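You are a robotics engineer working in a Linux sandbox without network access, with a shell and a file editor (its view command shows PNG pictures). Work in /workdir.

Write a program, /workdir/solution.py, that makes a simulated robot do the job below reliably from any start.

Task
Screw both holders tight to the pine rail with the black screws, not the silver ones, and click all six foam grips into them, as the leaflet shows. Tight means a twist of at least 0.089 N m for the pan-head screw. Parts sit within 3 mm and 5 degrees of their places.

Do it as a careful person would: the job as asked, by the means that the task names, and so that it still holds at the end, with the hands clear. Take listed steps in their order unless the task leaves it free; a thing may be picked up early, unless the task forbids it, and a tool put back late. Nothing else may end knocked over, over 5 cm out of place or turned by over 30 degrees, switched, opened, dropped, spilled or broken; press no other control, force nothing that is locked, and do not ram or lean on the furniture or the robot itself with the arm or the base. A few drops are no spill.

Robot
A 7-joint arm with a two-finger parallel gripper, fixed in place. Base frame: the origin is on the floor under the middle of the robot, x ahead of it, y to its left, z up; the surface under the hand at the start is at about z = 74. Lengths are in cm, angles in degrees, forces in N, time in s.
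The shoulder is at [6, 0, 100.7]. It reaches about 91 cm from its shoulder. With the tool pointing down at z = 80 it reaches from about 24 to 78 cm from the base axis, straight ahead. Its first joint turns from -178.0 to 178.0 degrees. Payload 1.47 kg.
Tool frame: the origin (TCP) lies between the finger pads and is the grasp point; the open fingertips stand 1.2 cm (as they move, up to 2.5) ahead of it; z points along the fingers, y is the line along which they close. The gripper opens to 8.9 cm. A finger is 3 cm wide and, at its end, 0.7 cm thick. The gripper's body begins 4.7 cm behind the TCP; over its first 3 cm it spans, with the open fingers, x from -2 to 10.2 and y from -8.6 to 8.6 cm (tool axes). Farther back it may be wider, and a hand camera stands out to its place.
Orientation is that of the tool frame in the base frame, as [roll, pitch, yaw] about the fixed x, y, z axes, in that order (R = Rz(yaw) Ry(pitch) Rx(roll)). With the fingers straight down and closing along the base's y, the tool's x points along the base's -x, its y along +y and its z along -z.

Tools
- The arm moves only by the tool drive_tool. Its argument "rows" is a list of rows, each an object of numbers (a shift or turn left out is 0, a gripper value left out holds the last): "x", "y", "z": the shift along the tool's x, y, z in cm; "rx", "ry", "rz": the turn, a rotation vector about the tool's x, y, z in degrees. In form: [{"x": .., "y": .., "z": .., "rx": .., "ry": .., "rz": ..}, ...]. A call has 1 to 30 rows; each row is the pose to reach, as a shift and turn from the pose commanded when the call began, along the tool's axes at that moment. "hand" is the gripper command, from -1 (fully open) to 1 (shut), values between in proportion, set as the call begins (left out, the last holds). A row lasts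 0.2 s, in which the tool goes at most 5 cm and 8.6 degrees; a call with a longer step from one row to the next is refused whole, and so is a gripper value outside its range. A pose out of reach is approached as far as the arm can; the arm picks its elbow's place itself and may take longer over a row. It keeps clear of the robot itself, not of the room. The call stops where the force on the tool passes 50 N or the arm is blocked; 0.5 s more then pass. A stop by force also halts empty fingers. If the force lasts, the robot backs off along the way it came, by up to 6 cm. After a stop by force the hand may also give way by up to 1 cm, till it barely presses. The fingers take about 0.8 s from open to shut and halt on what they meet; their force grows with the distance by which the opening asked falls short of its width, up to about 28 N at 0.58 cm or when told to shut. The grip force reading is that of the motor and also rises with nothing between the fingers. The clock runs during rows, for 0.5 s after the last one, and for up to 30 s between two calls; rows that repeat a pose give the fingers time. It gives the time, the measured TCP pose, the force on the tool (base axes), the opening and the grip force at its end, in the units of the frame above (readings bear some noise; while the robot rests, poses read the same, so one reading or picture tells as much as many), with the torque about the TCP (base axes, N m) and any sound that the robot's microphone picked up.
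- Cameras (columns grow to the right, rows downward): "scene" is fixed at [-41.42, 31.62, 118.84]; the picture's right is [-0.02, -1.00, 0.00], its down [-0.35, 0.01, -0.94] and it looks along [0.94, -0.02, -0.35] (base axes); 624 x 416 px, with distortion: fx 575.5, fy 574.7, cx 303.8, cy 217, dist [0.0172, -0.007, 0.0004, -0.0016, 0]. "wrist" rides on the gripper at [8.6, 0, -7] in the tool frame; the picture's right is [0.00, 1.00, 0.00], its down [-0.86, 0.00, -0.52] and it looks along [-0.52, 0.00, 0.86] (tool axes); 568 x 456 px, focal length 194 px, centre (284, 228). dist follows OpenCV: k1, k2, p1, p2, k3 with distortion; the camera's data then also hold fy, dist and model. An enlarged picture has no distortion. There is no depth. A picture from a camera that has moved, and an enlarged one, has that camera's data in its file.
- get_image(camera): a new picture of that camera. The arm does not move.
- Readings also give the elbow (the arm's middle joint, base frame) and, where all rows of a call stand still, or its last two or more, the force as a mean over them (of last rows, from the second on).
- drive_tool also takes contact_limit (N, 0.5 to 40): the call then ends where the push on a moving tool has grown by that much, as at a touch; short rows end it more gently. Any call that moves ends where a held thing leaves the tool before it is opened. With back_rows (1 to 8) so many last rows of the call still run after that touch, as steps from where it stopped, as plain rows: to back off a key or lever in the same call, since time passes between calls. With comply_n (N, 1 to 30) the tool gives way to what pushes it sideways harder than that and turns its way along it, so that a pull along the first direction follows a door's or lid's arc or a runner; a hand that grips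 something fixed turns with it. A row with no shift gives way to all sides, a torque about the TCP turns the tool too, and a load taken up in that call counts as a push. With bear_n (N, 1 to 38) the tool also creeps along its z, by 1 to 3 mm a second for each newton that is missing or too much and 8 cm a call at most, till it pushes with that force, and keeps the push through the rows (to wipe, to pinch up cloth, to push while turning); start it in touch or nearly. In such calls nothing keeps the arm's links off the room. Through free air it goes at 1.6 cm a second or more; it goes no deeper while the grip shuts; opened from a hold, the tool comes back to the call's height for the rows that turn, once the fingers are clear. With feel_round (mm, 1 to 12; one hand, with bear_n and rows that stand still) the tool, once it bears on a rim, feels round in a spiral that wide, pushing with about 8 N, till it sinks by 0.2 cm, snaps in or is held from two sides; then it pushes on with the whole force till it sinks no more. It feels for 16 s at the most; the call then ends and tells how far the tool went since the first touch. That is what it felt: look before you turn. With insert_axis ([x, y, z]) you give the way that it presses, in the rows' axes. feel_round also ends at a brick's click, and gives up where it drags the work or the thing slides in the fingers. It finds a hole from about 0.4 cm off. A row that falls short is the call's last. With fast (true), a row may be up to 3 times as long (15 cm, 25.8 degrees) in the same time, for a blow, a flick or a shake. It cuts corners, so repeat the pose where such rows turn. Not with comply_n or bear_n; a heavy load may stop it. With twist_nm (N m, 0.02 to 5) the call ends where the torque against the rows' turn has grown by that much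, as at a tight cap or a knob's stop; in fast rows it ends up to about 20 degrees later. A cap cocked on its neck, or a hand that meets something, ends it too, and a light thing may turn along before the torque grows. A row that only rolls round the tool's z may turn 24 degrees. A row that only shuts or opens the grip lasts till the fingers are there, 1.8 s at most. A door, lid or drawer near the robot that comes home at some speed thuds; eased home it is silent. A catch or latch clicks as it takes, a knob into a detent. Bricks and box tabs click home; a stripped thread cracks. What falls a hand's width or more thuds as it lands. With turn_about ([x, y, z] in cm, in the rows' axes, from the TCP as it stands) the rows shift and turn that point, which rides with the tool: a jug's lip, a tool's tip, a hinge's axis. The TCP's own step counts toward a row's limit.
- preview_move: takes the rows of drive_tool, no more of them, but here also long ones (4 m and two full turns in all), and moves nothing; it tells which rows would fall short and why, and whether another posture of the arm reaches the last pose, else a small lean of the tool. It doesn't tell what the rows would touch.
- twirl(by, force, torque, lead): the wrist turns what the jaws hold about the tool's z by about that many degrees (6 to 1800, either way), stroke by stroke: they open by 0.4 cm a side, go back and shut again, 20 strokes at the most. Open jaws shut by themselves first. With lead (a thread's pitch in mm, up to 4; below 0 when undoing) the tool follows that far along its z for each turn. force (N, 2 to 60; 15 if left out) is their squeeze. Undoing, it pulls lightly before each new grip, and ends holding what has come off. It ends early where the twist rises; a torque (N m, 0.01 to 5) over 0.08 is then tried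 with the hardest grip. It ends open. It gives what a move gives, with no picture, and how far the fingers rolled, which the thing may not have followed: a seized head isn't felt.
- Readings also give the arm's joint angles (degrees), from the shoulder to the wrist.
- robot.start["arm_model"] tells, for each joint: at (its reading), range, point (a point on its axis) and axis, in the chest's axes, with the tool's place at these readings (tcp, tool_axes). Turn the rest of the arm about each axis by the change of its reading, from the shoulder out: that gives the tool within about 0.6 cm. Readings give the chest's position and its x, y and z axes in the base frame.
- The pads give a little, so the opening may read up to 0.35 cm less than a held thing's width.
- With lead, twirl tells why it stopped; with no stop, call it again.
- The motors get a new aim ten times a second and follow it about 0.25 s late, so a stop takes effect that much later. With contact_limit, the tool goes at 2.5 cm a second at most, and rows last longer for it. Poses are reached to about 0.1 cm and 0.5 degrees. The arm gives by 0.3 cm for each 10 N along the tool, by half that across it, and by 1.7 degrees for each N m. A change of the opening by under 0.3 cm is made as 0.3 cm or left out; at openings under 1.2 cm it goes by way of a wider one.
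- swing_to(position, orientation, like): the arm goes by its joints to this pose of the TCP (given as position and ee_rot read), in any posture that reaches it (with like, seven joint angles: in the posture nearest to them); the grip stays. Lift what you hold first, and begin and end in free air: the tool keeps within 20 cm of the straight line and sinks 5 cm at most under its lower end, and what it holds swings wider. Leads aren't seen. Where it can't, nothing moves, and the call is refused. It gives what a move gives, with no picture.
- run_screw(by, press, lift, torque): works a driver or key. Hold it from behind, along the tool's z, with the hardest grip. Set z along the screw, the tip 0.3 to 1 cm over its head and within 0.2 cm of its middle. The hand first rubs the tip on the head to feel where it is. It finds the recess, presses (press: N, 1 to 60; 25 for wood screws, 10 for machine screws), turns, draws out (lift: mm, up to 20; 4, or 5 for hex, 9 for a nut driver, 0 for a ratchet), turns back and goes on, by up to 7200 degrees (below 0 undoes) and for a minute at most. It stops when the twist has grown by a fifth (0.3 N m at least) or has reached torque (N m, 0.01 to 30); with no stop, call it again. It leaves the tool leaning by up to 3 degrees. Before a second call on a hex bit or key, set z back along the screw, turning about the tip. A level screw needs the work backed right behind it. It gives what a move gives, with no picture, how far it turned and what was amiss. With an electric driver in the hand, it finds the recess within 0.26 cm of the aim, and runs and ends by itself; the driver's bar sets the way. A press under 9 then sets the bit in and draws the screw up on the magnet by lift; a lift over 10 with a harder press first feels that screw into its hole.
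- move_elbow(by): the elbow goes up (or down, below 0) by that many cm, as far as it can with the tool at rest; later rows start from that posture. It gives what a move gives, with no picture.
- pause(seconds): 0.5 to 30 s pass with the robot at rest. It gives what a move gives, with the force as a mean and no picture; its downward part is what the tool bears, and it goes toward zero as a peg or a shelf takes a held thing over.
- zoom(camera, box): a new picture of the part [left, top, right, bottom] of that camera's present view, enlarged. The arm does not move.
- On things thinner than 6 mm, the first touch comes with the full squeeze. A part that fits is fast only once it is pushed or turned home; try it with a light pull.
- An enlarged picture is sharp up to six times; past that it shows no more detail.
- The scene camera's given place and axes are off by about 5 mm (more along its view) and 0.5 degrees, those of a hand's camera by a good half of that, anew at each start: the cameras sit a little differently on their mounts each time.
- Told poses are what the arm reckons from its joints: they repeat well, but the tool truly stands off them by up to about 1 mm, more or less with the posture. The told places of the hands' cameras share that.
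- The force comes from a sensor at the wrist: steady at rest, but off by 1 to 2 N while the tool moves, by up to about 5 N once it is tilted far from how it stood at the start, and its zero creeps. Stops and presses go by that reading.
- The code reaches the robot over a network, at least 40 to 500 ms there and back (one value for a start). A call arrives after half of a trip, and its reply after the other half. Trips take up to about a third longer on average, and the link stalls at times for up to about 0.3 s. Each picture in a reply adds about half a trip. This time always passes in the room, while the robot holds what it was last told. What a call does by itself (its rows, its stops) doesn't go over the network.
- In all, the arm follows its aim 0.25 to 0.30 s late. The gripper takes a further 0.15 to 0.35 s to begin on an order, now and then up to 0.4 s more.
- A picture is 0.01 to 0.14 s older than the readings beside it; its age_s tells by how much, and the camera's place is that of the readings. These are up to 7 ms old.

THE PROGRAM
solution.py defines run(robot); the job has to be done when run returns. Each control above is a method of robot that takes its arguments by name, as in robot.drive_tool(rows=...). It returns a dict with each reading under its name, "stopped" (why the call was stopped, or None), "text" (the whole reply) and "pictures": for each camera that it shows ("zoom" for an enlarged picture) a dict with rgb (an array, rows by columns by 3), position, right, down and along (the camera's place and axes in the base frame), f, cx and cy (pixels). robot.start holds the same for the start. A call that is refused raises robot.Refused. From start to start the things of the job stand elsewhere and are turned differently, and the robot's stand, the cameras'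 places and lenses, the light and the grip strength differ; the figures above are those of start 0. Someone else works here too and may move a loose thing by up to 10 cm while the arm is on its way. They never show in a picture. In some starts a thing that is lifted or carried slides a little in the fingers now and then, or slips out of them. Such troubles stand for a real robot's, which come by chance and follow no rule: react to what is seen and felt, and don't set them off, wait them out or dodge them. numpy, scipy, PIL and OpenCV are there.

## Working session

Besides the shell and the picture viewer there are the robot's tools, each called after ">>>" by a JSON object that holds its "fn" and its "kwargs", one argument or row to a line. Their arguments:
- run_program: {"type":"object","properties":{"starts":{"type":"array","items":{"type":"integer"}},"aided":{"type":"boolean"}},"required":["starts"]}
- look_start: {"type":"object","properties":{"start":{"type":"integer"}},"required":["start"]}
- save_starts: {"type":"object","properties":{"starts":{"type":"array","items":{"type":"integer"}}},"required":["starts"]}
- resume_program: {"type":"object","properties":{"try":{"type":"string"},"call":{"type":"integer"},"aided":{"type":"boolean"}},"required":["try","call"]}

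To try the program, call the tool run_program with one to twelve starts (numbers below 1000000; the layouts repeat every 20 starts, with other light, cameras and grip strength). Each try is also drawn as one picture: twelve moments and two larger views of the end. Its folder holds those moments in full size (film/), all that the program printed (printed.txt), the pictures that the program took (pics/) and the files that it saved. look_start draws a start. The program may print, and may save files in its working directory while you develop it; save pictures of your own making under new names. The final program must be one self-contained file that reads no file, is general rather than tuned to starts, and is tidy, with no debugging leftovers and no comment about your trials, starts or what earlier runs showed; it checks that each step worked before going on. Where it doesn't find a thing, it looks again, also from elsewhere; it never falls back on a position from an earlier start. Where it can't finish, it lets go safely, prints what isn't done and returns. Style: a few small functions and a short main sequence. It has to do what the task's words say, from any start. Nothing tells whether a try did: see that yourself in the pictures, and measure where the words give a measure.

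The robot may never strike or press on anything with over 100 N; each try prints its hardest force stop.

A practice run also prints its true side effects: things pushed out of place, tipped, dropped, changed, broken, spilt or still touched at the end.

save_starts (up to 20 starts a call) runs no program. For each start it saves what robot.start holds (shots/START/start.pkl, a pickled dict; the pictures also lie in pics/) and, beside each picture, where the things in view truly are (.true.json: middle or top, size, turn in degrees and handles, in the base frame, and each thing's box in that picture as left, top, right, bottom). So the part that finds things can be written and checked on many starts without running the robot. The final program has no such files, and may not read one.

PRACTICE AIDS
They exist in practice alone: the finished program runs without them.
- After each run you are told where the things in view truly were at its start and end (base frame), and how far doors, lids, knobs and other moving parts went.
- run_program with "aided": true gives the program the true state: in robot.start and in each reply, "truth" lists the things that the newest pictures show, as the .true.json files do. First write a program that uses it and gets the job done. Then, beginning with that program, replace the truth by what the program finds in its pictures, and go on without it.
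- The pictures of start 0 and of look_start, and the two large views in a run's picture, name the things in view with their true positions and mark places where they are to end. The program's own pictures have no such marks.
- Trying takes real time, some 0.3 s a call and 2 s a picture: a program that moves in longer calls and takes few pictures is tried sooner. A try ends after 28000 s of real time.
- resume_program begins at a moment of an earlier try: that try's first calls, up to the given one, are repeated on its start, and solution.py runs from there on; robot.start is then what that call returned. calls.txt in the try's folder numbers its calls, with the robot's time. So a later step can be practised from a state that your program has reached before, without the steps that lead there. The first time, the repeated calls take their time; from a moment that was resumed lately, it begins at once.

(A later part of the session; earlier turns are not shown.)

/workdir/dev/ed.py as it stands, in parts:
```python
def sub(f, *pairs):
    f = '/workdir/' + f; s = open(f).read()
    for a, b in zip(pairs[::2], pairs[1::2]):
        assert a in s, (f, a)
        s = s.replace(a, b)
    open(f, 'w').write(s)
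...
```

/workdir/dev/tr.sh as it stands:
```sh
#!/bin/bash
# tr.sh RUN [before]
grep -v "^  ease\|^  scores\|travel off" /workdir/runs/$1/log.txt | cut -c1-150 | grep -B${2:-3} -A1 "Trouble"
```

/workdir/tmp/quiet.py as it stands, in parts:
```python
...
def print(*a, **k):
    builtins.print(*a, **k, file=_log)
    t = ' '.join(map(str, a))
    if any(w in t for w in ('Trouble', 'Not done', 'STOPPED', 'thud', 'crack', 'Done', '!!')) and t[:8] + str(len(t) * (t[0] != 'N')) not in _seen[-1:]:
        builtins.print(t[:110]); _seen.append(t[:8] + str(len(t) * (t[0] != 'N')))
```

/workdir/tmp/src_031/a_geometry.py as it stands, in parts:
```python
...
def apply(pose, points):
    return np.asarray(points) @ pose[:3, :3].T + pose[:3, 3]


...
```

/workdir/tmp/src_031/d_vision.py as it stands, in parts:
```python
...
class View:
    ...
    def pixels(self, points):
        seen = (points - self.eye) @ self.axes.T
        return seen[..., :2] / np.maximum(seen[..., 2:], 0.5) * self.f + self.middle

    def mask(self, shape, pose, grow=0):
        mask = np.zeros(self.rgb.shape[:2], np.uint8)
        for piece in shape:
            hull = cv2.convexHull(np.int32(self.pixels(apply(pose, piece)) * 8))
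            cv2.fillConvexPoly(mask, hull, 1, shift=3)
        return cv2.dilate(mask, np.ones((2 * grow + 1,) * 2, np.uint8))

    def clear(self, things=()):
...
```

```bash
cd /workdir && grep -v "^  ease\|^  scores" runs/047_start12/log.txt | cut -c1-150 | head -60; ls runs/047_start12/pics | head -5; ls runs/047_start12/pics | wc -l; sed -n 636,650p runs/047_start12/calls.txt
```

```text
  calibrated 18 [ 0.12  0.01  0.01 -0.11 -0.02  0.01 -0.27 -0.14 -0.01 -0.04] 0.04
survey 78 leafle 2,19; screwd 36,0; holder 9,-17 -5,-17; foam g -21,-22 -48,8 -41,-4 -28,-18 -20,-10 -16,10; screw 49,-16 36,-23 24,-10 18,-16;
STAGE look_over call 78 time 84.3 cpu 7
STAGE clear_jig call 78 time 84.3 cpu 7
  fit 87 holder 2 0.74 [0.25 0.02 0.  ] [0. 0. 1.] err [ 0.09  0.01 -0.01] tilt 0
  take holder -1.6 0 3.4 5.0 [ 0.  0. -1.]
  fit 90 holder 1 0.87 [ 0.05 -0.03  0.  ] [-0.  0.  0.] err [ 0.08 -0.04 -0.01] tilt 0
  lowered -0.03
  fit 99 holder H 0.62 [-0.18 -0.    0.  ] [-0.  0. -0.] err [-0.04  0.01  0.45] tilt 3
  hole0100 [0.06 0.06] 0.99
  home 0 [-0.12 -0.  ] 0.31
  home 1 [-0.11  0.03] 0.35
  home 2 [-0.02 -0.01] 0.61
  home 3 [ 0.02 -0.01] 0.64
  home 4 [-0.01  0.07] 0.61
  home 5 [ 0.13 -0.02] 0.46
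  home 6 [-0.12  0.09] 0.62
  home 7 [ 0.02 -0.12] 0.59
  home 8 [0.01 0.14] 0.61
  home 9 [-0.09  0.01] 0.56
  home 10 [ 0.13 -0.01] 0.46
  home 11 [-0.15  0.02] 0.64
  home 12 [ 0.   -0.07] 0.5
  home 13 [0.02 0.1 ] 0.67
  home 14 [-0.11  0.15] 0.65
  home 15 [ 0.13 -0.02] 0.46
Trouble: the holder does not sink into its place.
survey 198 leafle 4,18; screwd 36,0; holder -12,-14 9,-17; foam g -48,8 -41,-4 -21,-22 -28,-18 -16,10 -20,-10; screw 49,-16 36,-23 24,-10 18,-16;
  fit 206 holder 2 0.84 [-0.19 -0.06  0.  ] [ 0. -0.  1.] err [ 0.08  0.12 -0.01] tilt 0
  take holder -1.6 0 3.4 5.0 [ 0. -0. -1.]
  fit 209 holder 1 0.97 [-0.07 -0.04  0.  ] [0. 0. 0.] err [ 0.02  0.06 -0.01] tilt 0
  lowered -0.0
  fit 218 holder H 0.94 [-0.04  0.01 -0.01] [-0.  0.  0.] err [ 0.04  0.02 -0.06] tilt 0
  hole0219 [0.08 0.02] 0.96
  home 0 [ 0.   -0.03] 0.0
  fit 230 holder 2 0.6 [ 0.06  0.04 -0.13] [ 1. -0.  0.] err [ 0.02 -0.   -0.14] tilt 0
  seated [-0.18 -0.16 -0.1  -0.08] [ 0.1   0.09 -0.13]
STAGE seat_holder 0 call 230 time 278.9 cpu 12
  fit 236 holder 2 0.74 [-0.07  0.1  -0.  ] [-0. -0.  0.] err [ 0.05 -0.03 -0.02] tilt 0
  take holder -1.6 0 3.4 5.0 [ 0. -0. -1.]
  fit 240 holder 1 0.78 [ 0.03  0.01 -0.  ] [-0.  0. -0.] err [ 0.04  0.01 -0.02] tilt 0
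  lowered 0.02
  fit 248 holder H 0.94 [-0.1  -0.   -0.01] [0. 0. 0.] err [-0.03  0.03  0.02] tilt 1
  hole0249 [0.1  0.08] 0.97
  home 0 [-0.04  0.02] 0.82
  home 1 [-0.01  0.  ] 0.69
  home 2 [-0.02 -0.08] 0.26
  home 3 [-0.13  0.03] 0.43
  home 4 [-0.08 -0.06] 0.01
  fit 273 holder 2 0.72 [ 0.05  0.08 -0.16] [ 0. -0. -0.] err [ 0.01  0.03 -0.14] tilt 0
  seated [-0.1  -0.06 -0.18 -0.15] [-0.02  0.14 -0.12]
STAGE seat_holder 1 call 273 time 335.3 cpu 13
  fit 280 screw 2 0.75 [-0.22  0.02 -1.33] [171.   0. -27.] err [ 0.03 -0.02  0.04] tilt 81
  take screw -1.6 0 0.9 2.5 [ 0. -0. -1.]
  fit 283 screw 1 0.94 [ 0.   -0.04  0.02] [-0. -0.  0.] err [-0.01 -0.    0.04] tilt 81
  lowered -0.09
    289 STOPPED stopped in row 14: the held thing left the tool; the commanded pose is now the measured one
Trouble: stopped in row 14: the held thing left the tool; the commanded pose is now the measured one.
survey 323 leafle 2,19; screwd 36,0; holder ; foam g -21,-22 -48,8 -41,-4 -28,-18 -20,-10 -16,10; screw 36,-23 49,-16 24,-10 0,-15;
  fit 332 screw 2 0.85 [-0.03 -0.03  0.08] [-4. -0.  1.] err [0.09 0.04 0.08] tilt 81
000_scene.json
000_scene.png
000_wrist.json
000_wrist.png
005_wrist.json
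382
636 882.8 s drive_tool
637 883.8 s drive_tool
638 883.9 s zoom
639 884.8 s drive_tool
640 885.9 s drive_tool
641 888.2 s drive_tool
642 890.5 s drive_tool
643 891.7 s drive_tool
644 896.3 s drive_tool
645 897.3 s drive_tool
646 898.5 s swing_to
647 899.6 s pause
648 899.7 s zoom
649 899.8 s zoom
650 901.9 s drive_tool
```

```bash
cd /workdir && python - <<'E'
import cv2,glob,numpy as np
R='runs/047_start12/'
fs=[glob.glob(R+'**/fit0230_0.jpg',recursive=True)[0],glob.glob(R+'**/fit0230_1.jpg',recursive=True)[0],glob.glob(R+'**/fit0099_0.jpg',recursive=True)[0],glob.glob(R+'**/fit0638_0.jpg',recursive=True)[0]]
print(sorted(glob.glob(R+'pics/6[3-9]*png'))[:12], sorted(glob.glob('runs/047_start10/pics/5[1-3]*png')))
fs+= [sorted(glob.glob(R+'pics/649*png'))[0], sorted(glob.glob('runs/047_start10/pics/52[4-9]*png'))[1]]
ims=[cv2.resize(cv2.imread(f),(568,456)) for f in fs]
cv2.imwrite('tmp/a.png',cv2.resize(np.vstack([np.hstack(ims[:3]),np.hstack(ims[3:])]),None,fx=.85,fy=.85))
E
```

```text
['runs/047_start12/pics/632_zoom.png', 'runs/047_start12/pics/641_zoom.png', 'runs/047_start12/pics/653_zoom.png', 'runs/047_start12/pics/654_zoom.png', 'runs/047_start12/pics/657_zoom.png', 'runs/047_start12/pics/658_zoom.png', 'runs/047_start12/pics/661_zoom.png', 'runs/047_start12/pics/665_zoom.png', 'runs/047_start12/pics/669_zoom.png', 'runs/047_start12/pics/671_zoom.png', 'runs/047_start12/pics/673_zoom.png', 'runs/047_start12/pics/675_zoom.png'] ['runs/047_start10/pics/511_zoom.png', 'runs/047_start10/pics/528_zoom.png', 'runs/047_start10/pics/533_zoom.png', 'runs/047_start10/pics/536_zoom.png']Traceback (most recent call last):
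  File "<stdin>", line 5, in <module>
IndexError: list index out of range
```

View /workdir/tmp/a.png

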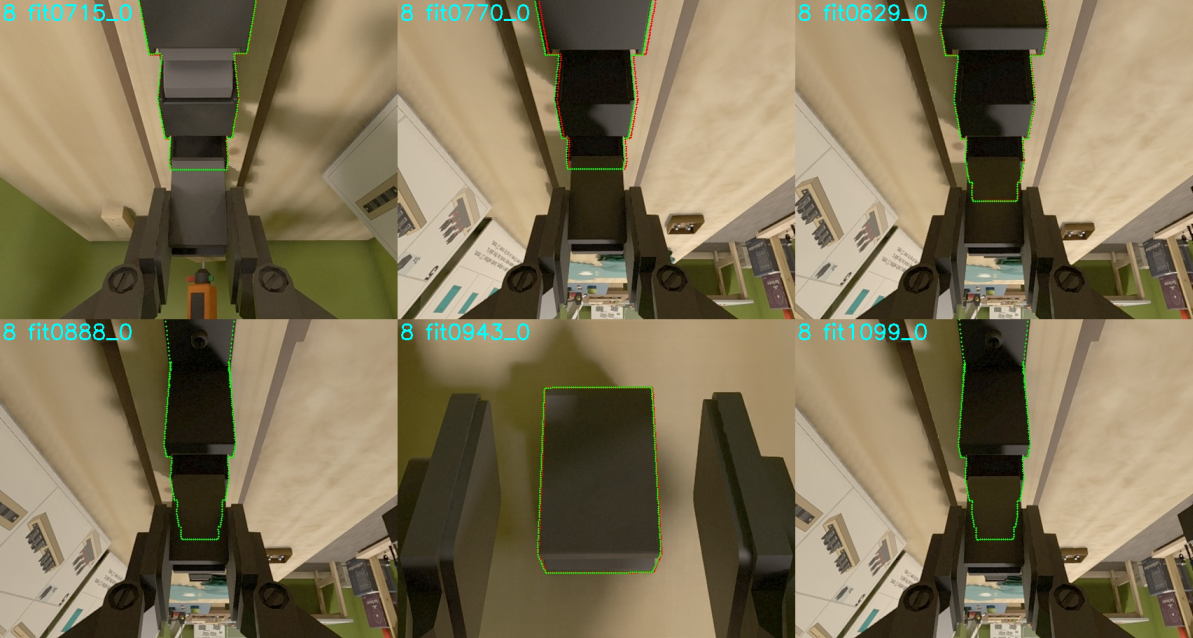

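```bash
cd /workdir && python - <<'E'
import cv2,glob,numpy as np
R='runs/047_start12/'
fs=[glob.glob(R+'**/fit0230_0.jpg',recursive=True)[0],glob.glob(R+'**/fit0230_1.jpg',recursive=True)[0],glob.glob(R+'**/fit0099_0.jpg',recursive=True)[0],glob.glob(R+'**/fit0638_0.jpg',recursive=True)[0]]
fs+= [R+'pics/654_zoom.png','runs/047_start10/pics/528_zoom.png']
ims=[cv2.resize(cv2.imread(f),(568,456)) for f in fs]
cv2.imwrite('tmp/a.png',cv2.resize(np.vstack([np.hstack(ims[:3]),np.hstack(ims[3:])]),None,fx=.85,fy=.85))
E
```

```text
(no output)
```

View /workdir/tmp/a.png

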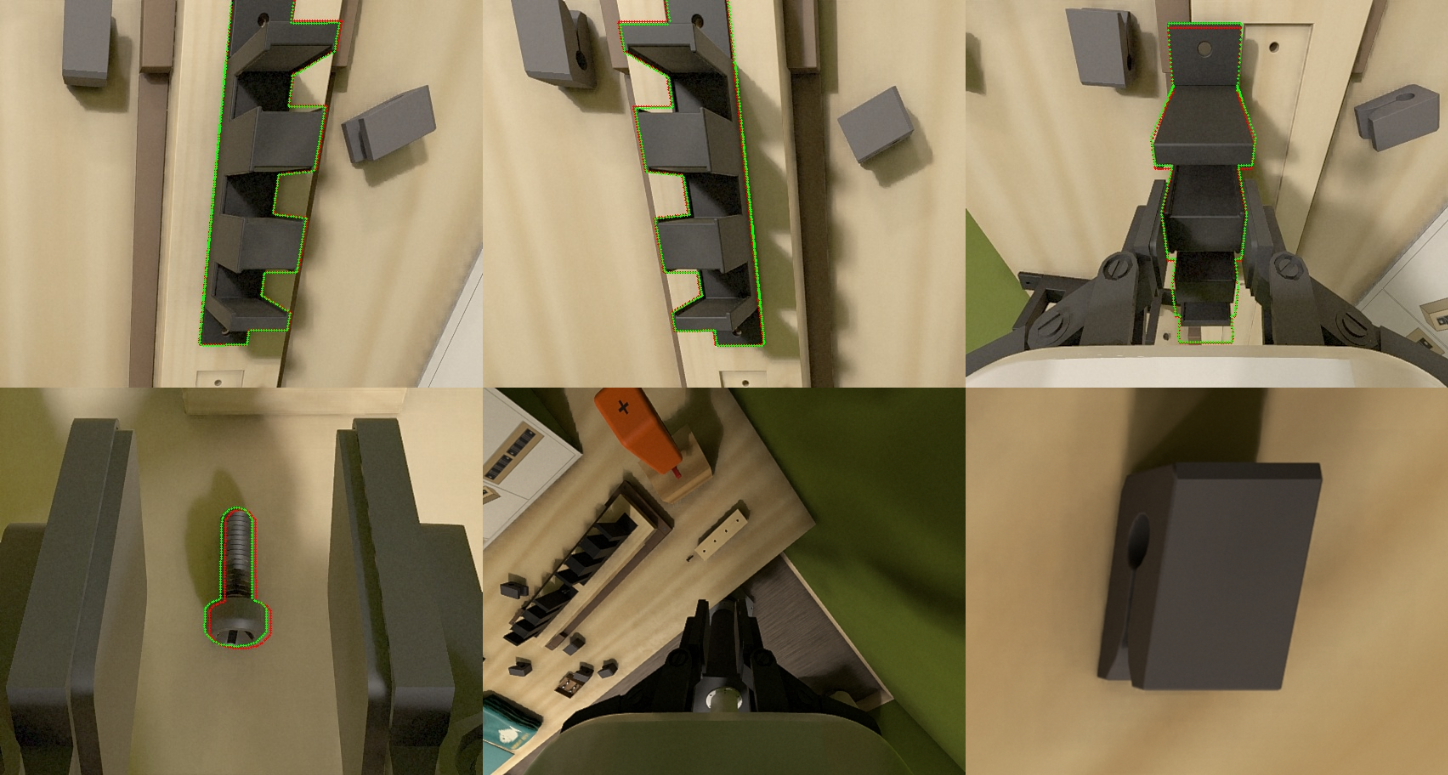

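```bash
cd /workdir && cat > solution.py <<'E'
def run(robot):
    print(robot.start['text'][:420])
    for k in range(3):
        r = robot.drive_tool(rows=[{}]); print(r['time_s'], r['gripper_width'], r['finger_force'])
E
```

```text
(no output)
```

>>> {"fn": "resume_program", "kwargs": {
  "try": "047_start12",
  "call": 642
}}

```text
start 12: the program ran to its end; ended at 893 s after 3 calls; force stops 0; side effects: hr screw1 is still touched; picture: runs/048_start12/film.png
truly, at the start (base frame, cm): three-slot holder middle [33.5, 29.8, 77.0], turned 64.0 degrees; three-slot holder middle [43.5, 20.1, 77.0], turned -147.0 degrees; foam grip middle [17.5, 65.0, 75.3], turned -100.0 degrees; foam grip middle [18.6, 37.7, 75.3], turned -66.0 degrees; foam grip middle [27.5, 46.1, 75.3], turned -49.0 degrees; foam grip middle [45.1, 57.0, 75.3], turned 72.0 degrees; foam grip middle [16.6, 45.7, 75.3], turned -115.0 degrees; foam grip middle [20.3, 78.7, 75.3], turned -137.0 degrees; pan-head screw middle [50.0, 14.5, 74.3], turned -53.0 degrees; pan-head screw middle [57.6, -2.7, 74.3], turned -117.0 degrees; rack top rail middle [49.0, 38.7, 75.9], turned -45.0 degrees; electric cross screwdriver middle [73.9, 13.0, 89.9], turned -56.0 degrees; way bar (green end pushed in: it drives in; red: o middle [73.5, 12.7, 84.8], slid to 0.5 (shut -0.5, open 0.5); electric cross screwdriver shaft middle [74.0, 13.0, 79.5], turned to 0.0 degrees (shut 0.0, open 360.0); screw block middle [62.1, 4.4, 75.1], turned -45.0 degrees; leaflet middle [71.4, 56.0, 87.3], turned -53.0 degrees
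truly, at the end (base frame, cm): three-slot holder middle [40.9, 46.8, 80.5], turned 135.0 degrees; three-slot holder middle [57.2, 30.6, 80.5], turned 135.0 degrees; foam grip middle [17.5, 65.0, 75.3], turned -100.0 degrees; foam grip middle [18.6, 37.7, 75.3], turned -66.0 degrees; foam grip middle [27.5, 46.1, 75.3], turned -49.0 degrees; foam grip middle [45.1, 57.0, 75.3], turned 72.0 degrees; foam grip middle [16.6, 45.7, 75.3], turned -115.0 degrees; foam grip middle [20.3, 78.7, 75.3], turned -137.0 degrees; pan-head screw middle [56.2, 11.6, 74.3], turned -105.0 degrees; pan-head screw middle [34.3, 53.4, 78.5], turned 89.0 degrees; pan-head screw middle [50.6, 37.1, 78.5], turned 143.0 degrees; screw block middle [62.1, 4.4, 75.1], turned -45.0 degrees; tool block middle [74.0, 13.0, 77.5], turned -56.0 degrees; electric cross screwdriver shaft middle [74.0, 13.0, 79.5], turned to 0.0 degrees (shut 0.0, open 360.0); way bar (green end pushed in: it drives in; red: o middle [73.5, 12.7, 84.8], slid to 0.5 (shut -0.5, open 0.5); electric cross screwdriver middle [73.9, 13.0, 89.9], turned -56.0 degrees
truly, parts that move: way bar (green end pushed in: it drives in; red: o slides from -5 (shut) to 5 (open) mm: 5 at the start, 5 to 5 on the way, 5 at the end; electric cross screwdriver shaft turns from 0 (shut) to 360 (open) degrees: 0 at the start, 0 to 0 on the way, 0 at the end
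time_s: 890.5
position: [54.67, 13.15, 76.52]
ee_rot: [179.4, -62.4, -44.9]
force: [0.2, -0.2, 0.2]
mean force: [0.42, -0.36, 0.26]
wrist_torque: [0.0, 0.07, -0.02]
gripper_width: 0.9
finger_force: 27.8
joint angles: [51.7, 34.4, -16.8, 123.9, -80.1, 53.6, 152.3]
elbow: [20.0, 15.3, 122.09]
joints allow a turn about the tool's z of: [20.0, -320.0]
chest position: [-0.01, -0.01, 100.71]
chest axes: [[1.0, 0.0, 0.0], [
891.3 0.9 27.9
892.1 0.9 27.6
892.9 0.9 28.7
```

>>> {"fn": "resume_program", "kwargs": {
  "try": "047_start12",
  "call": 643
}}

```text
start 12: the program ran to its end; ended at 894 s after 3 calls; force stops 0; side effects: hr screw1 is still touched; picture: runs/049_start12/film.png
truly, at the start (base frame, cm): three-slot holder middle [33.5, 29.8, 77.0], turned 64.0 degrees; three-slot holder middle [43.5, 20.1, 77.0], turned -147.0 degrees; foam grip middle [17.5, 65.0, 75.3], turned -100.0 degrees; foam grip middle [18.6, 37.7, 75.3], turned -66.0 degrees; foam grip middle [27.5, 46.1, 75.3], turned -49.0 degrees; foam grip middle [45.1, 57.0, 75.3], turned 72.0 degrees; foam grip middle [16.6, 45.7, 75.3], turned -115.0 degrees; foam grip middle [20.3, 78.7, 75.3], turned -137.0 degrees; pan-head screw middle [50.0, 14.5, 74.3], turned -53.0 degrees; pan-head screw middle [57.6, -2.7, 74.3], turned -117.0 degrees; rack top rail middle [49.0, 38.7, 75.9], turned -45.0 degrees; electric cross screwdriver middle [73.9, 13.0, 89.9], turned -56.0 degrees; way bar (green end pushed in: it drives in; red: o middle [73.5, 12.7, 84.8], slid to 0.5 (shut -0.5, open 0.5); electric cross screwdriver shaft middle [74.0, 13.0, 79.5], turned to 0.0 degrees (shut 0.0, open 360.0); screw block middle [62.1, 4.4, 75.1], turned -45.0 degrees; leaflet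 middle [71.4, 56.0, 87.3], turned -53.0 degrees
truly, at the end (base frame, cm): three-slot holder middle [40.9, 46.8, 80.5], turned 135.0 degrees; three-slot holder middle [57.2, 30.6, 80.5], turned 135.0 degrees; foam grip middle [17.5, 65.0, 75.3], turned -100.0 degrees; foam grip middle [18.6, 37.7, 75.3], turned -66.0 degrees; foam grip middle [27.5, 46.1, 75.3], turned -49.0 degrees; foam grip middle [45.1, 57.0, 75.3], turned 72.0 degrees; foam grip middle [16.6, 45.7, 75.3], turned -115.0 degrees; foam grip middle [20.3, 78.7, 75.3], turned -137.0 degrees; pan-head screw middle [56.2, 11.6, 76.3], turned -105.0 degrees; pan-head screw middle [34.3, 53.4, 78.5], turned 89.0 degrees; pan-head screw middle [50.6, 37.1, 78.5], turned 143.0 degrees; screw block middle [62.1, 4.4, 75.1], turned -45.0 degrees; electric cross screwdriver shaft middle [74.0, 13.0, 79.5], turned to 0.0 degrees (shut 0.0, open 360.0); tool block middle [74.0, 13.0, 77.5], turned -56.0 degrees; way bar (green end pushed in: it drives in; red: o middle [73.5, 12.7, 84.8], slid to 0.5 (shut -0.5, open 0.5); electric cross screwdriver middle [73.9, 13.0, 89.9], turned -56.0 degrees
truly, parts that move: way bar (green end pushed in: it drives in; red: o slides from -5 (shut) to 5 (open) mm: 5 at the start, 5 to 5 on the way, 5 at the end; electric cross screwdriver shaft turns from 0 (shut) to 360 (open) degrees: 0 at the start, 0 to 0 on the way, 0 at the end
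time_s: 891.7
position: [54.69, 13.12, 78.5]
ee_rot: [179.4, -62.4, -44.9]
force: [0.3, -0.2, -0.1]
wrist_torque: [-0.02, 0.07, -0.04]
gripper_width: 0.9
finger_force: 27.9
joint angles: [51.8, 31.0, -17.0, 125.1, -79.5, 54.5, 150.1]
elbow: [19.22, 14.29, 123.2]
joints allow a turn about the tool's z of: [20.0, -320.0]
chest position: [-0.01, -0.01, 100.71]
chest axes: [[1.0, 0.0, 0.0], [0.0, 1.0, 0.0], [0.0, 0.0, 1.
892.5 0.9 27.8
893.3 0.9 27.9
894.1 0.9 27.8
```

```bash
cd /workdir && cat > solution.py <<'E'
def run(robot):
    print(robot.start['text'][:220])
    for k in range(6):
        r = robot.drive_tool(rows=[{}]); print(r['time_s'], r['gripper_width'], r['finger_force'])
    robot.zoom(camera='wrist', box=[213,200,355,314])
E
```

```text
(no output)
```

>>> {"fn": "resume_program", "kwargs": {
  "try": "047_start12",
  "call": 644
}}

```text
start 12: the program ran to its end; ended at 901 s after 7 calls; force stops 0; side effects: hr screw1 is still touched; picture: runs/050_start12/film.png
truly, at the start (base frame, cm): three-slot holder middle [33.5, 29.8, 77.0], turned 64.0 degrees; three-slot holder middle [43.5, 20.1, 77.0], turned -147.0 degrees; foam grip middle [17.5, 65.0, 75.3], turned -100.0 degrees; foam grip middle [18.6, 37.7, 75.3], turned -66.0 degrees; foam grip middle [27.5, 46.1, 75.3], turned -49.0 degrees; foam grip middle [45.1, 57.0, 75.3], turned 72.0 degrees; foam grip middle [16.6, 45.7, 75.3], turned -115.0 degrees; foam grip middle [20.3, 78.7, 75.3], turned -137.0 degrees; pan-head screw middle [50.0, 14.5, 74.3], turned -53.0 degrees; pan-head screw middle [57.6, -2.7, 74.3], turned -117.0 degrees; rack top rail middle [49.0, 38.7, 75.9], turned -45.0 degrees; electric cross screwdriver middle [73.9, 13.0, 89.9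], turned -56.0 degrees; way bar (green end pushed in: it drives in; red: o middle [73.5, 12.7, 84.8], slid to 0.5 (shut -0.5, open 0.5); electric cross screwdriver shaft middle [74.0, 13.0, 79.5], turned to 0.0 degrees (shut 0.0, open 360.0); screw block middle [62.1, 4.4, 75.1], turned -45.0 degrees; leaflet middle [71.4, 56.0, 87.3], turned -53.0 degrees
truly, at the end (base frame, cm): three-slot holder middle [40.9, 46.8, 80.5], turned 135.0 degrees; three-slot holder middle [57.2, 30.6, 80.5], turned 135.0 degrees; foam grip middle [17.5, 65.0, 75.3], turned -100.0 degrees; foam grip middle [18.6, 37.7, 75.3], turned -66.0 degrees; foam grip middle [27.5, 46.1, 75.3], turned -49.0 degrees; foam grip middle [45.1, 57.0, 75.3], turned 72.0 degrees; foam grip middle [16.6, 45.7, 75.3], turned -115.0 degrees; foam grip middle [20.3, 78.7, 75.3], turned -137.0 degrees; pan-head screw middle [57.9, 3.4, 103.4], turned -14.0 degrees; pan-head screw middle [34.3, 53.4, 78.5], turned 89.0 degrees; pan-head screw middle [50.6, 37.1, 78.5], turned 143.0 degrees; pan-head screw middle [47.5, 40.2, 78.5], turned -84.0 degrees; electric cross screwdriver middle [73.9, 13.0, 89.9], turned -56.0 degrees; way bar (green end pushed in: it drives in; red: o middle [73.5, 12.7, 84.8], slid to 0.5 (shut -0.5, open 0.5); screw block middle [62.1, 4.4, 75.1], turned -45.0 degrees; electric cross screwdriver shaft middle [74.0, 13.0, 79.5], turned to 0.0 degrees (shut 0.0, open 360.0)
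truly, parts that move: way bar (green end pushed in: it drives in; red: o slides from -5 (shut) to 5 (open) mm: 5 at the start, 5 to 5 on the way, 5 at the end; electric cross screwdriver shaft turns from 0 (shut) to 360 (open) degrees: 0 at the start, 0 to 0 on the way, 0 at the end
time_s: 896.3
position: [58.23, 3.35, 106.45]
ee_rot: [180.0, -10.9, 3.7]
force: [0.2, -0.1, -0.1]
wrist_torque: [0.01, 0.04, 0.0]
gripper_width: 0.9
finger_force: 27.9
joint angles: [19.0, -0.3, -15.2, 104.4, -0.1, 65.0
897.1 0.9 27.8
898.0 0.9 27.9
898.8 0.9 27.8
899.6 0.9 27.8
900.4 0.9 28.0
901.2 0.9 27.5
```

```bash
cd /workdir && grep -A8 "fit 638" runs/047_start12/log.txt | cut -c1-200; grep -A6 "fit 943" runs/047_start8/log.txt | cut -c1-200; ls runs/047_start12 | grep -v "^fit\|^pose\|^ph\|^ho\|^he" | head -30; sed -n 575,590p runs/047_start12/calls.txt | tr '\n' ';'
```

```text
  fit 638 screw 1 0.87 [-0.01 -0.06 -0.03] [ 0.  0. -0.] err [0.12 0.06 0.06] tilt 81
  lowered 0.04
Trouble: the screw is not in the fingers as it should be.
  scores leaflet [0.85 0.56 0.5 ]
  scores screwdriver [0.67]
  scores holder []
  scores foam grip [0.85 0.83 0.83 0.81 0.81 0.8 ]
  scores screw [0.46 0.38 0.37 0.37 0.31 0.31]
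survey 678 leafle 2,19; screwd 36,0; holder ; foam g -21,-22 -48,8 -41,-4 -28,-18 -20,-10 -16,10; screw -17,5;
  fit 943 foam g 1 0.96 [ 0.01 -0.02 -0.  ] [-0. -0. -0.] err [ 0.02  0.01 -0.  ] tilt 90
  lowered 0.05
Trouble: the foam grip is not in the fingers as it should be.
  scores leaflet [0.83 0.58 0.54]
  scores screwdriver [0.81]
  scores holder []
  scores foam grip []
calls.txt
film
film.png
log.txt
pics
printed.txt
solution.py
stage230.pkl
stage273.pkl
stage374.pkl
stage429.pkl
stage483.pkl
stage78.pkl
survey0078.pkl
survey0198.pkl
survey0323.pkl
survey0569.pkl
survey0630.pkl
survey0678.pkl
survey0724.pkl
575 793.3 s zoom;576 795.6 s drive_tool;577 800.8 s drive_tool;578 801.9 s drive_tool;579 802.1 s zoom;580 803.0 s drive_tool;581 804.2 s drive_tool;582 806.5 s drive_tool;583 809.0 s drive_tool;584 810.2 s drive_tool;585 811.4 s drive_tool;586 814.8 s drive_tool;587 815.9 s drive_tool;588 816.0 s zoom;589 817.1 s drive_tool;590 820.7 s drive_tool;
```

```bash
cd /workdir && grep -h seated runs/047_*/log.txt; grep -h "holder 1 " runs/047_*/log.txt | grep -v "  0.0 " | awk '{print $5, $(NF-4), $(NF-3)}' | tr '\n' ';' | cut -c1-1500; grep -n "RAIL_TOP\|SEAT" src/b_shapes.py | head -3; grep -h "  head" runs/047_*/log.txt | tr '\n' ';' | sed 's/  */ /g'
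```

```text
  seated [-0.1  -0.09 -0.25 -0.25] [ 0.    0.02 -0.17]
  seated [-0.06 -0.06 -0.19 -0.18] [ 0.07  0.02 -0.12]
  seated [ 0.02 -0.03 -0.19 -0.23] [-0.01  0.01 -0.11]
  seated [ 0.19  0.19 -0.24 -0.24] [-0.14 -0.01 -0.03]
  seated [-0.06 -0.08 -0.22 -0.25] [-0.03 -0.01 -0.15]
  seated [ 0.04  0.05 -0.14 -0.14] [ 0.02 -0.02 -0.05]
  seated [-0.18 -0.16 -0.1  -0.08] [ 0.1   0.09 -0.13]
  seated [-0.1  -0.06 -0.18 -0.15] [-0.02  0.14 -0.12]
  seated [-0.22 -0.13 -0.29 -0.19] [-0.07  0.09 -0.21]
  seated [-0.18 -0.14 -0.1  -0.06] [ 0.07  0.05 -0.12]
Trouble: a holder is not where it was seated.
Trouble: a holder is not where it was seated.
Trouble: a holder is not where it was seated.
Trouble: a holder is not where it was seated.
0.93 [-0.04 -0.08;0.95 0.05 -0.;139 139 time;0.93 [-0.09 0.03;0.83 [-0.04 -0.01;0.85 [-0.22 -0.08;0.78 [-0.09 0.07;0.74 [-0.11 -0.1;0.56 [-0.08 -0.12;0.82 [-0.08 -0.06;0.76 [-0.02 -0.03;0.95 [-0.06 0.01;0.97 [-0.08 0.02;0.98 [-0.1 0.04;0.87 [-0.03 -0.04;0.82 [-0.01 0.02;0.81 [-0.08 0.02;0.81 -0.04 0.;0.88 [-0.04 0.02;0.98 [-0.06 -0.02;297 297 time;0.87 [-0.04 -0.02;0.89 0.09 -0.09;0.88 [-0.02 0.05;0.94 0.07 -0.04;0.74 [-0.11 -0.1;0.69 0.06 -0.14;0.6 [-0.04 -0.09;0.56 0.08 -0.12;0.81 [-0.04 0.05;0.99 [-0.03 0.04;0.98 [-0.05 0.04;0.87 [-0.01 0.02;0.99 0.01 0.02;0.99 [-0.01 0.02;0.87 0.08 -0.04;0.97 0.02 0.06;0.78 0.04 0.01;273 273 time;0.84 [-0.08 -0.05;0.82 0.08 0.03;0.86 0.06 -0.02;0.91 0.06 -0.02;0.96 [-0.03 0.02;292 292 time;0.95 [-0.01 -0.;0.89 0.04 -0.06;0.88 [-0.07 0.03;0.91 0.09 -0.05;0.74 [-0.06 -0.05;0.76 0.07 -0.1;0.79 [-0.17 -0.04;0.73 [-0. -0.1;0.78 0.05 -0.01;0.94 0.02 0.;1.0 [-0.01 -0.;0.97 [-0.02 0.02;0.97 [-0.06 0.03;0.0 [-0.06 0.03;0.0 [-0.06 0.03;0.0 [-0.06 0.03;0.0 [-0.06 0.03;
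4:BENCH_HEIGHT, RAIL_TOP, SEAT = 74.0, 3.8, 3.5
6:HOLES = [np.array([holder + hole, 0, SEAT]) for holder in HOLDER_AT for hole in HOLE_AT]
8:RAIL = [box((-24, 24), (-4.45, 4.45), (0, RAIL_TOP))]
 head0188 [ 0.02 -0.06] 0.48; head0220 [-0.1 0.08] 0.32; head0270 [ 0.08 -0.04] 0.52; head0320 [-0.06 0.1 ] 0.3; head0341 [0.1 0.06] 0.59; head0365 [0.08 0.1 ] 0.4; head0391 [0.16 0. ] 0.51; head0415 [0.1 0.02] 0.43; head0323 [ 0.08 -0.1 ] 0.47; head0349 [-0.04 0.08] 0.31; head0401 [ 0.1 -0.02] 0.5; head0476 [0.02 0.1 ] 0.53; head0499 [0.12 0.04] 0.57; head0522 [0.02 0.14] 0.43; head0543 [0.16 0.06] 0.54; head0564 [0.04 0.1 ] 0.45; head0374 [ 0.08 -0.1 ] 0.48; head0429 [-0.02 0.06] 0.31; head0483 [ 0.04 -0.04] 0.45; head0318 [ 0.02 -0.16] 0.53; head0349 [0. 0.1] 0.35; head0401 [ 0.04 -0.02] 0.48; head0451 [0.08 0.06] 0.46; head0474 [ 0.12 -0.08] 0.54; head0497 [0.12 0.04] 0.44; head0520 [ 0.12 -0.1 ] 0.5; head0543 [0.12 0.04] 0.45;
```

```bash
cd /workdir && dev/tr.sh 047_start8 4 | head -8; dev/tr.sh 047_start11 3
```

```text
  fit 80 screw 2 0.65 [-0.  0.  0.] [ 0.  0. -7.] err [-0.03  0.07  0.09] tilt 81
  take screw 4.67 0 2 4.35 [ 0.26  0.01 -0.97]
  fit 84 screw 1 0.62 [-0.   -0.05 -0.01] [-0.  0.  0.] err [-0.08  0.1   0.08] tilt 81
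  lowered 1.16
Trouble: the fingers met something beside a screw.
survey 128 leafle -6,18; screwd 36,0; holder 14,-13 -20,-16; foam g -36,11 -47,-10 -46,8 -37,0 -44,-2 -1,10; screw 27,-2 38,-11 32,-9 14,-8;
--
  fit 134 screw 2 0.74 [-0.02  0.    0.  ] [ 0. -0. -4.] err [-0.03  0.09  0.1 ] tilt 81
  fit 203 holder 1 0.81 [-0.03  0.    0.  ] [-0. -0.  0.] err [ 0.04 -0.04  0.  ] tilt 0
  lowered 0.06
    210 STOPPED stopped in row 5: the held thing left the tool; the commanded pose is now the measured one
Trouble: stopped in row 5: the held thing left the tool; the commanded pose is now the measured one.
survey 244 leafle -6,17; screwd 42,-1; holder 8,-13; foam g -43,7 -32,-5 -35,6 -10,-22 -3,10 -22,-10; screw 20,-24 33,-23 20,-14 26,-23;
--
  fit 410 screw 1 0.93 [-0.    0.02  0.01] [-1. -0.  0.] err [-0.06  0.01  0.08] tilt 81
  lowered -0.12
    417 STOPPED stopped in row 6: the held thing left the tool; the commanded pose is now the measured one
Trouble: stopped in row 6: the held thing left the tool; the commanded pose is now the measured one.
survey 450 leafle -6,17; screwd 42,-1; holder ; foam g -43,7 -35,6 -32,-5 -10,-22 -3,10 -22,-10; screw 29,-21;
--
  lowered 0.11
    777 heard: thud
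    777 STOPPED stopped in row 14: the held thing left the tool; the commanded pose is now the measured one
Trouble: stopped in row 14: the held thing left the tool; the commanded pose is now the measured one.
survey 813 leafle -6,17; screwd 42,-2; holder ; foam g -43,7 -35,6 10,-10; screw ;
--
  notch [-0.07  0.03  0.65  0.2 ]
  fit 842 foam g 1 0.88 [-0.03 -0.    0.07] [-0.  0. -0.] err [-0.06  0.09  0.01] tilt 90
  lowered -0.01
Trouble: the foam grip is not in the fingers as it should be.
survey 884 leafle -6,17; screwd 42,-2; holder ; foam g -43,7 -35,6 -25,28; screw ;
--
STAGE click_foam 1 -5.2 call 943 time 1742.5 cpu 40
  fit 949 foam g 2 0.04 [ 0.    0.31 -0.34] [-134.   -0.    0.] err [-7.32 15.96 -0.01] tilt 90
  fit 949 foam g 2 0.07 [-0.23  1.   -0.27] [-131.   36.   -5.] err [-7.79 16.47  0.22] tilt 90
Trouble: a foam grip is not where it was seen.
survey 984 leafle -6,17; screwd 42,-2; holder ; foam g -43,7 -19,12; screw ;
--
  lowered 0.1
    1021 heard: thud
    1021 STOPPED stopped in row 9: the held thing left the tool; the commanded pose is now the measured one
Trouble: stopped in row 9: the held thing left the tool; the commanded pose is now the measured one.
survey 1055 leafle -6,17; screwd 42,-2; holder ; foam g -43,7 11,-18; screw ;
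```

```bash
cd /workdir && cat dev/ed.py && cat src/b_shapes.py | head -50 && python - <<'E'
exec(open('dev/ed.py').read())
sub('d_vision', '''        for piece in shape:
            hull = cv2.convexHull(np.int32(self.pixels(apply(pose, piece)) * 8))
            cv2.fillConvexPoly(mask, hull, 1, shift=3)
''', '''        for piece in shape:
            points = self.before_lens(apply(pose, piece))
            if len(points):
                cv2.fillConvexPoly(mask, cv2.convexHull(np.int32(self.pixels(points) * 8)), 1, shift=3)
''')
sub('d_vision', '''    def mask(self, shape, pose, grow=0):''', '''    def before_lens(self, points):
        """The part of a convex piece that lies in front of the camera."""
        depths = (points - self.eye) @ self.axes[2:].T - 0.5
        front, back = np.flatnonzero(depths > 0), np.flatnonzero(depths <= 0)[:, None]
        cuts = (points[back] * depths[front] - points[front] * depths[back]) / (depths[front] - depths[back])
        return np.vstack([points[front], *cuts])

    def mask(self, shape, pose, grow=0):''')
E
```

```text
def sub(f, *pairs):
    f = '/workdir/' + f; s = open(f).read()
    for a, b in zip(pairs[::2], pairs[1::2]):
        assert a in s, (f, a)
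        s = s.replace(a, b)
    open(f, 'w').write(s)
def cut(f, start, end, new):
    f = '/workdir/' + f; s = open(f).read(); a = s.index(start); b = s.index(end, a + 1) if end else len(s)
    open(f, 'w').write(s[:a] + new + s[b:])
# ---------------------------------------------------------------- shapes, as lists of convex pieces

# The rail's frame: x along it to the right, y away from the robot, z up from the bench top.
BENCH_HEIGHT, RAIL_TOP, SEAT = 74.0, 3.8, 3.5
HOLDER_AT, HOLE_AT, SLOT_AT = (-11.5, 11.5), (-9.3, 9.3), (-5.2, 0.0, 5.2)
HOLES = [np.array([holder + hole, 0, SEAT]) for holder in HOLDER_AT for hole in HOLE_AT]
JIG = [box((-26.2, 26.2), (-6.5, 6.5), (0, .6))] + [box((s * 19, s * 26.2), (-6.5, 6.5), (0, 1.7)) for s in (-1, 1)]
RAIL = [box((-24, 24), (-4.45, 4.45), (0, RAIL_TOP))]
# What stands round the jig: the bench top, the carton, the screw block, the wall and the next workplace.
BENCH_TOP = box((-58, 52), (-27, 38), (-10, -.3))
STATION = [box((-42.2, -31.7), (-22, -14), (0, 1.6)), box((26.8, 40.2), (-16.9, -13.1), (0, 2.2)),
           box((52.8, 70), (-90, 90), (-10, 90)), box((-99, -59), (-24, 3), (0, 5))]
# Where things may stand before the bench has been looked over.
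UNSEEN = [box((-58, 52), (-27, 38), (0, 6.5)), box((-58, 52), (12, 38), (0, 27)), box((27.5, 52), (-27, 38), (0, 23))]
# Where the hand goes to look at the rail's holes: point, yaw, lean, and the holes' numbers.
SIGHTINGS = [((0, -8, 24), 90, 15, (0, 1, 2, 3)), ((-14, 0, 13), 180, 0, (0,)), ((4.5, 0, 11), 180, 0, (1, 2)),
             ((-3, 0, 14), 180, -20, (1, 2)), ((6, -2, 12), 165, 35, (1, 2)), ((-6, -2, 12), 15, 35, (1, 2)),
             ((-4.5, 0, 11), 0, 0, (1, 2)), ((3, 0, 14), 0, -20, (1, 2)), ((13, 0, 13), 0, 0, (3,))]
HOME, NEXT_LEAFLET = hand_at((0, -12, 26), 90, 15), shift((-51, 20, 0))
# A leaflet's origin is the middle of its lower edge; its sheet leans back along y.
SHEET, SHEET_LEAN = [box((-21, 21), (0, 29.7), (-5, 0))], turn(62 * X)
# A holder's origin is under its middle.
HOLDER_TOP, TAB, SLOT_FLOOR = 6.0, 0.4, 1.7
HOLDER = [box((-10.4, 10.4), (-1.7, 1.7), (0, TAB)), box((-7.45, 7.45), (-1.7, 1.7), (0, SLOT_FLOOR))] + [
    box((side * a, side * b), (-1.7, 1.7), (0, HOLDER_TOP))
    for side in (-1, 1) for a, b in ((1.15, 4.05), (6.35, 7.45))]
# A foam grip's origin is its middle; z points to the notch, y runs along the notch.
FOAM = [prism([(side * x, z) for side in (-1, 1) for x, z in ((1.15, -2.1), (1.3, -1.95), (1.3, 2.1))], (-1.4, 1.4))]
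# A screw's origin is the middle of its head; z points away from the tip.
SCREW_TIP = 1.78
SCREW = [lathe((.45, -.19), (.45, .1), (.36, .2)), lathe((.235, -.19), (.235, -1.66), (.16, -SCREW_TIP))]
PILOT_HOLE, SCREW_HEAD = [lathe((.278, 0))], [lathe((.29, .2)), lathe((.365, .2))]
# The driver's origin is the tip of its bit; z points up the handle.
HANDLE = [np.array([16.6 * Z + corner * ((1.55, 1.55, 4.9) + 0.5 * way / norm(way))
                    for corner in box(*[(-1, 1)] * 3) for way in box(*[(0, 1)] * 3)[1:]])]
BIT = [lathe((.05, .06), (.25, .7), (.29, 1.1), (.29, 1.5))]
DRIVER = HANDLE + BIT + [lathe((.33, 1.5), (.33, 8.6)), lathe((.8, 8.6), (3.2, 9.7), (3.2, 10.7))]
TOOL_BLOCK, DRIVER_REST = [box((-5.25, 5.25), (-3.5, 3.5), (-.6, 6.4))], 0.6


def fingertip(width):
    """How far the fingertips stand ahead of the TCP at an opening."""
    return np.interp(width, (0, 2.8, 4, 6, 7.5, 8.87), (2.5, 2.52, 2.44, 2.12, 1.72, 1.2))


def hand_shape(width):
    inner, tip = width / 2, fingertip(width)
    pieces = [prism(((-2.2, -4.7), (2.2, -4.7), (3.7, -15), (-3.7, -15)), (-5.1, 5.1))]
    for side in (-1, 1):
        plate = ((-1.5, tip - 3.8), (1.5, tip - 3.8), (1.5, tip - .2), (1.3, tip), (-1.3, tip), (-1.5, tip - .2))Traceback (most recent call last):
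  File "<stdin>", line 2, in <module>
  File "<string>", line 2, in sub
FileNotFoundError: [Errno 2] No such file or directory: '/workdir/d_vision'
```

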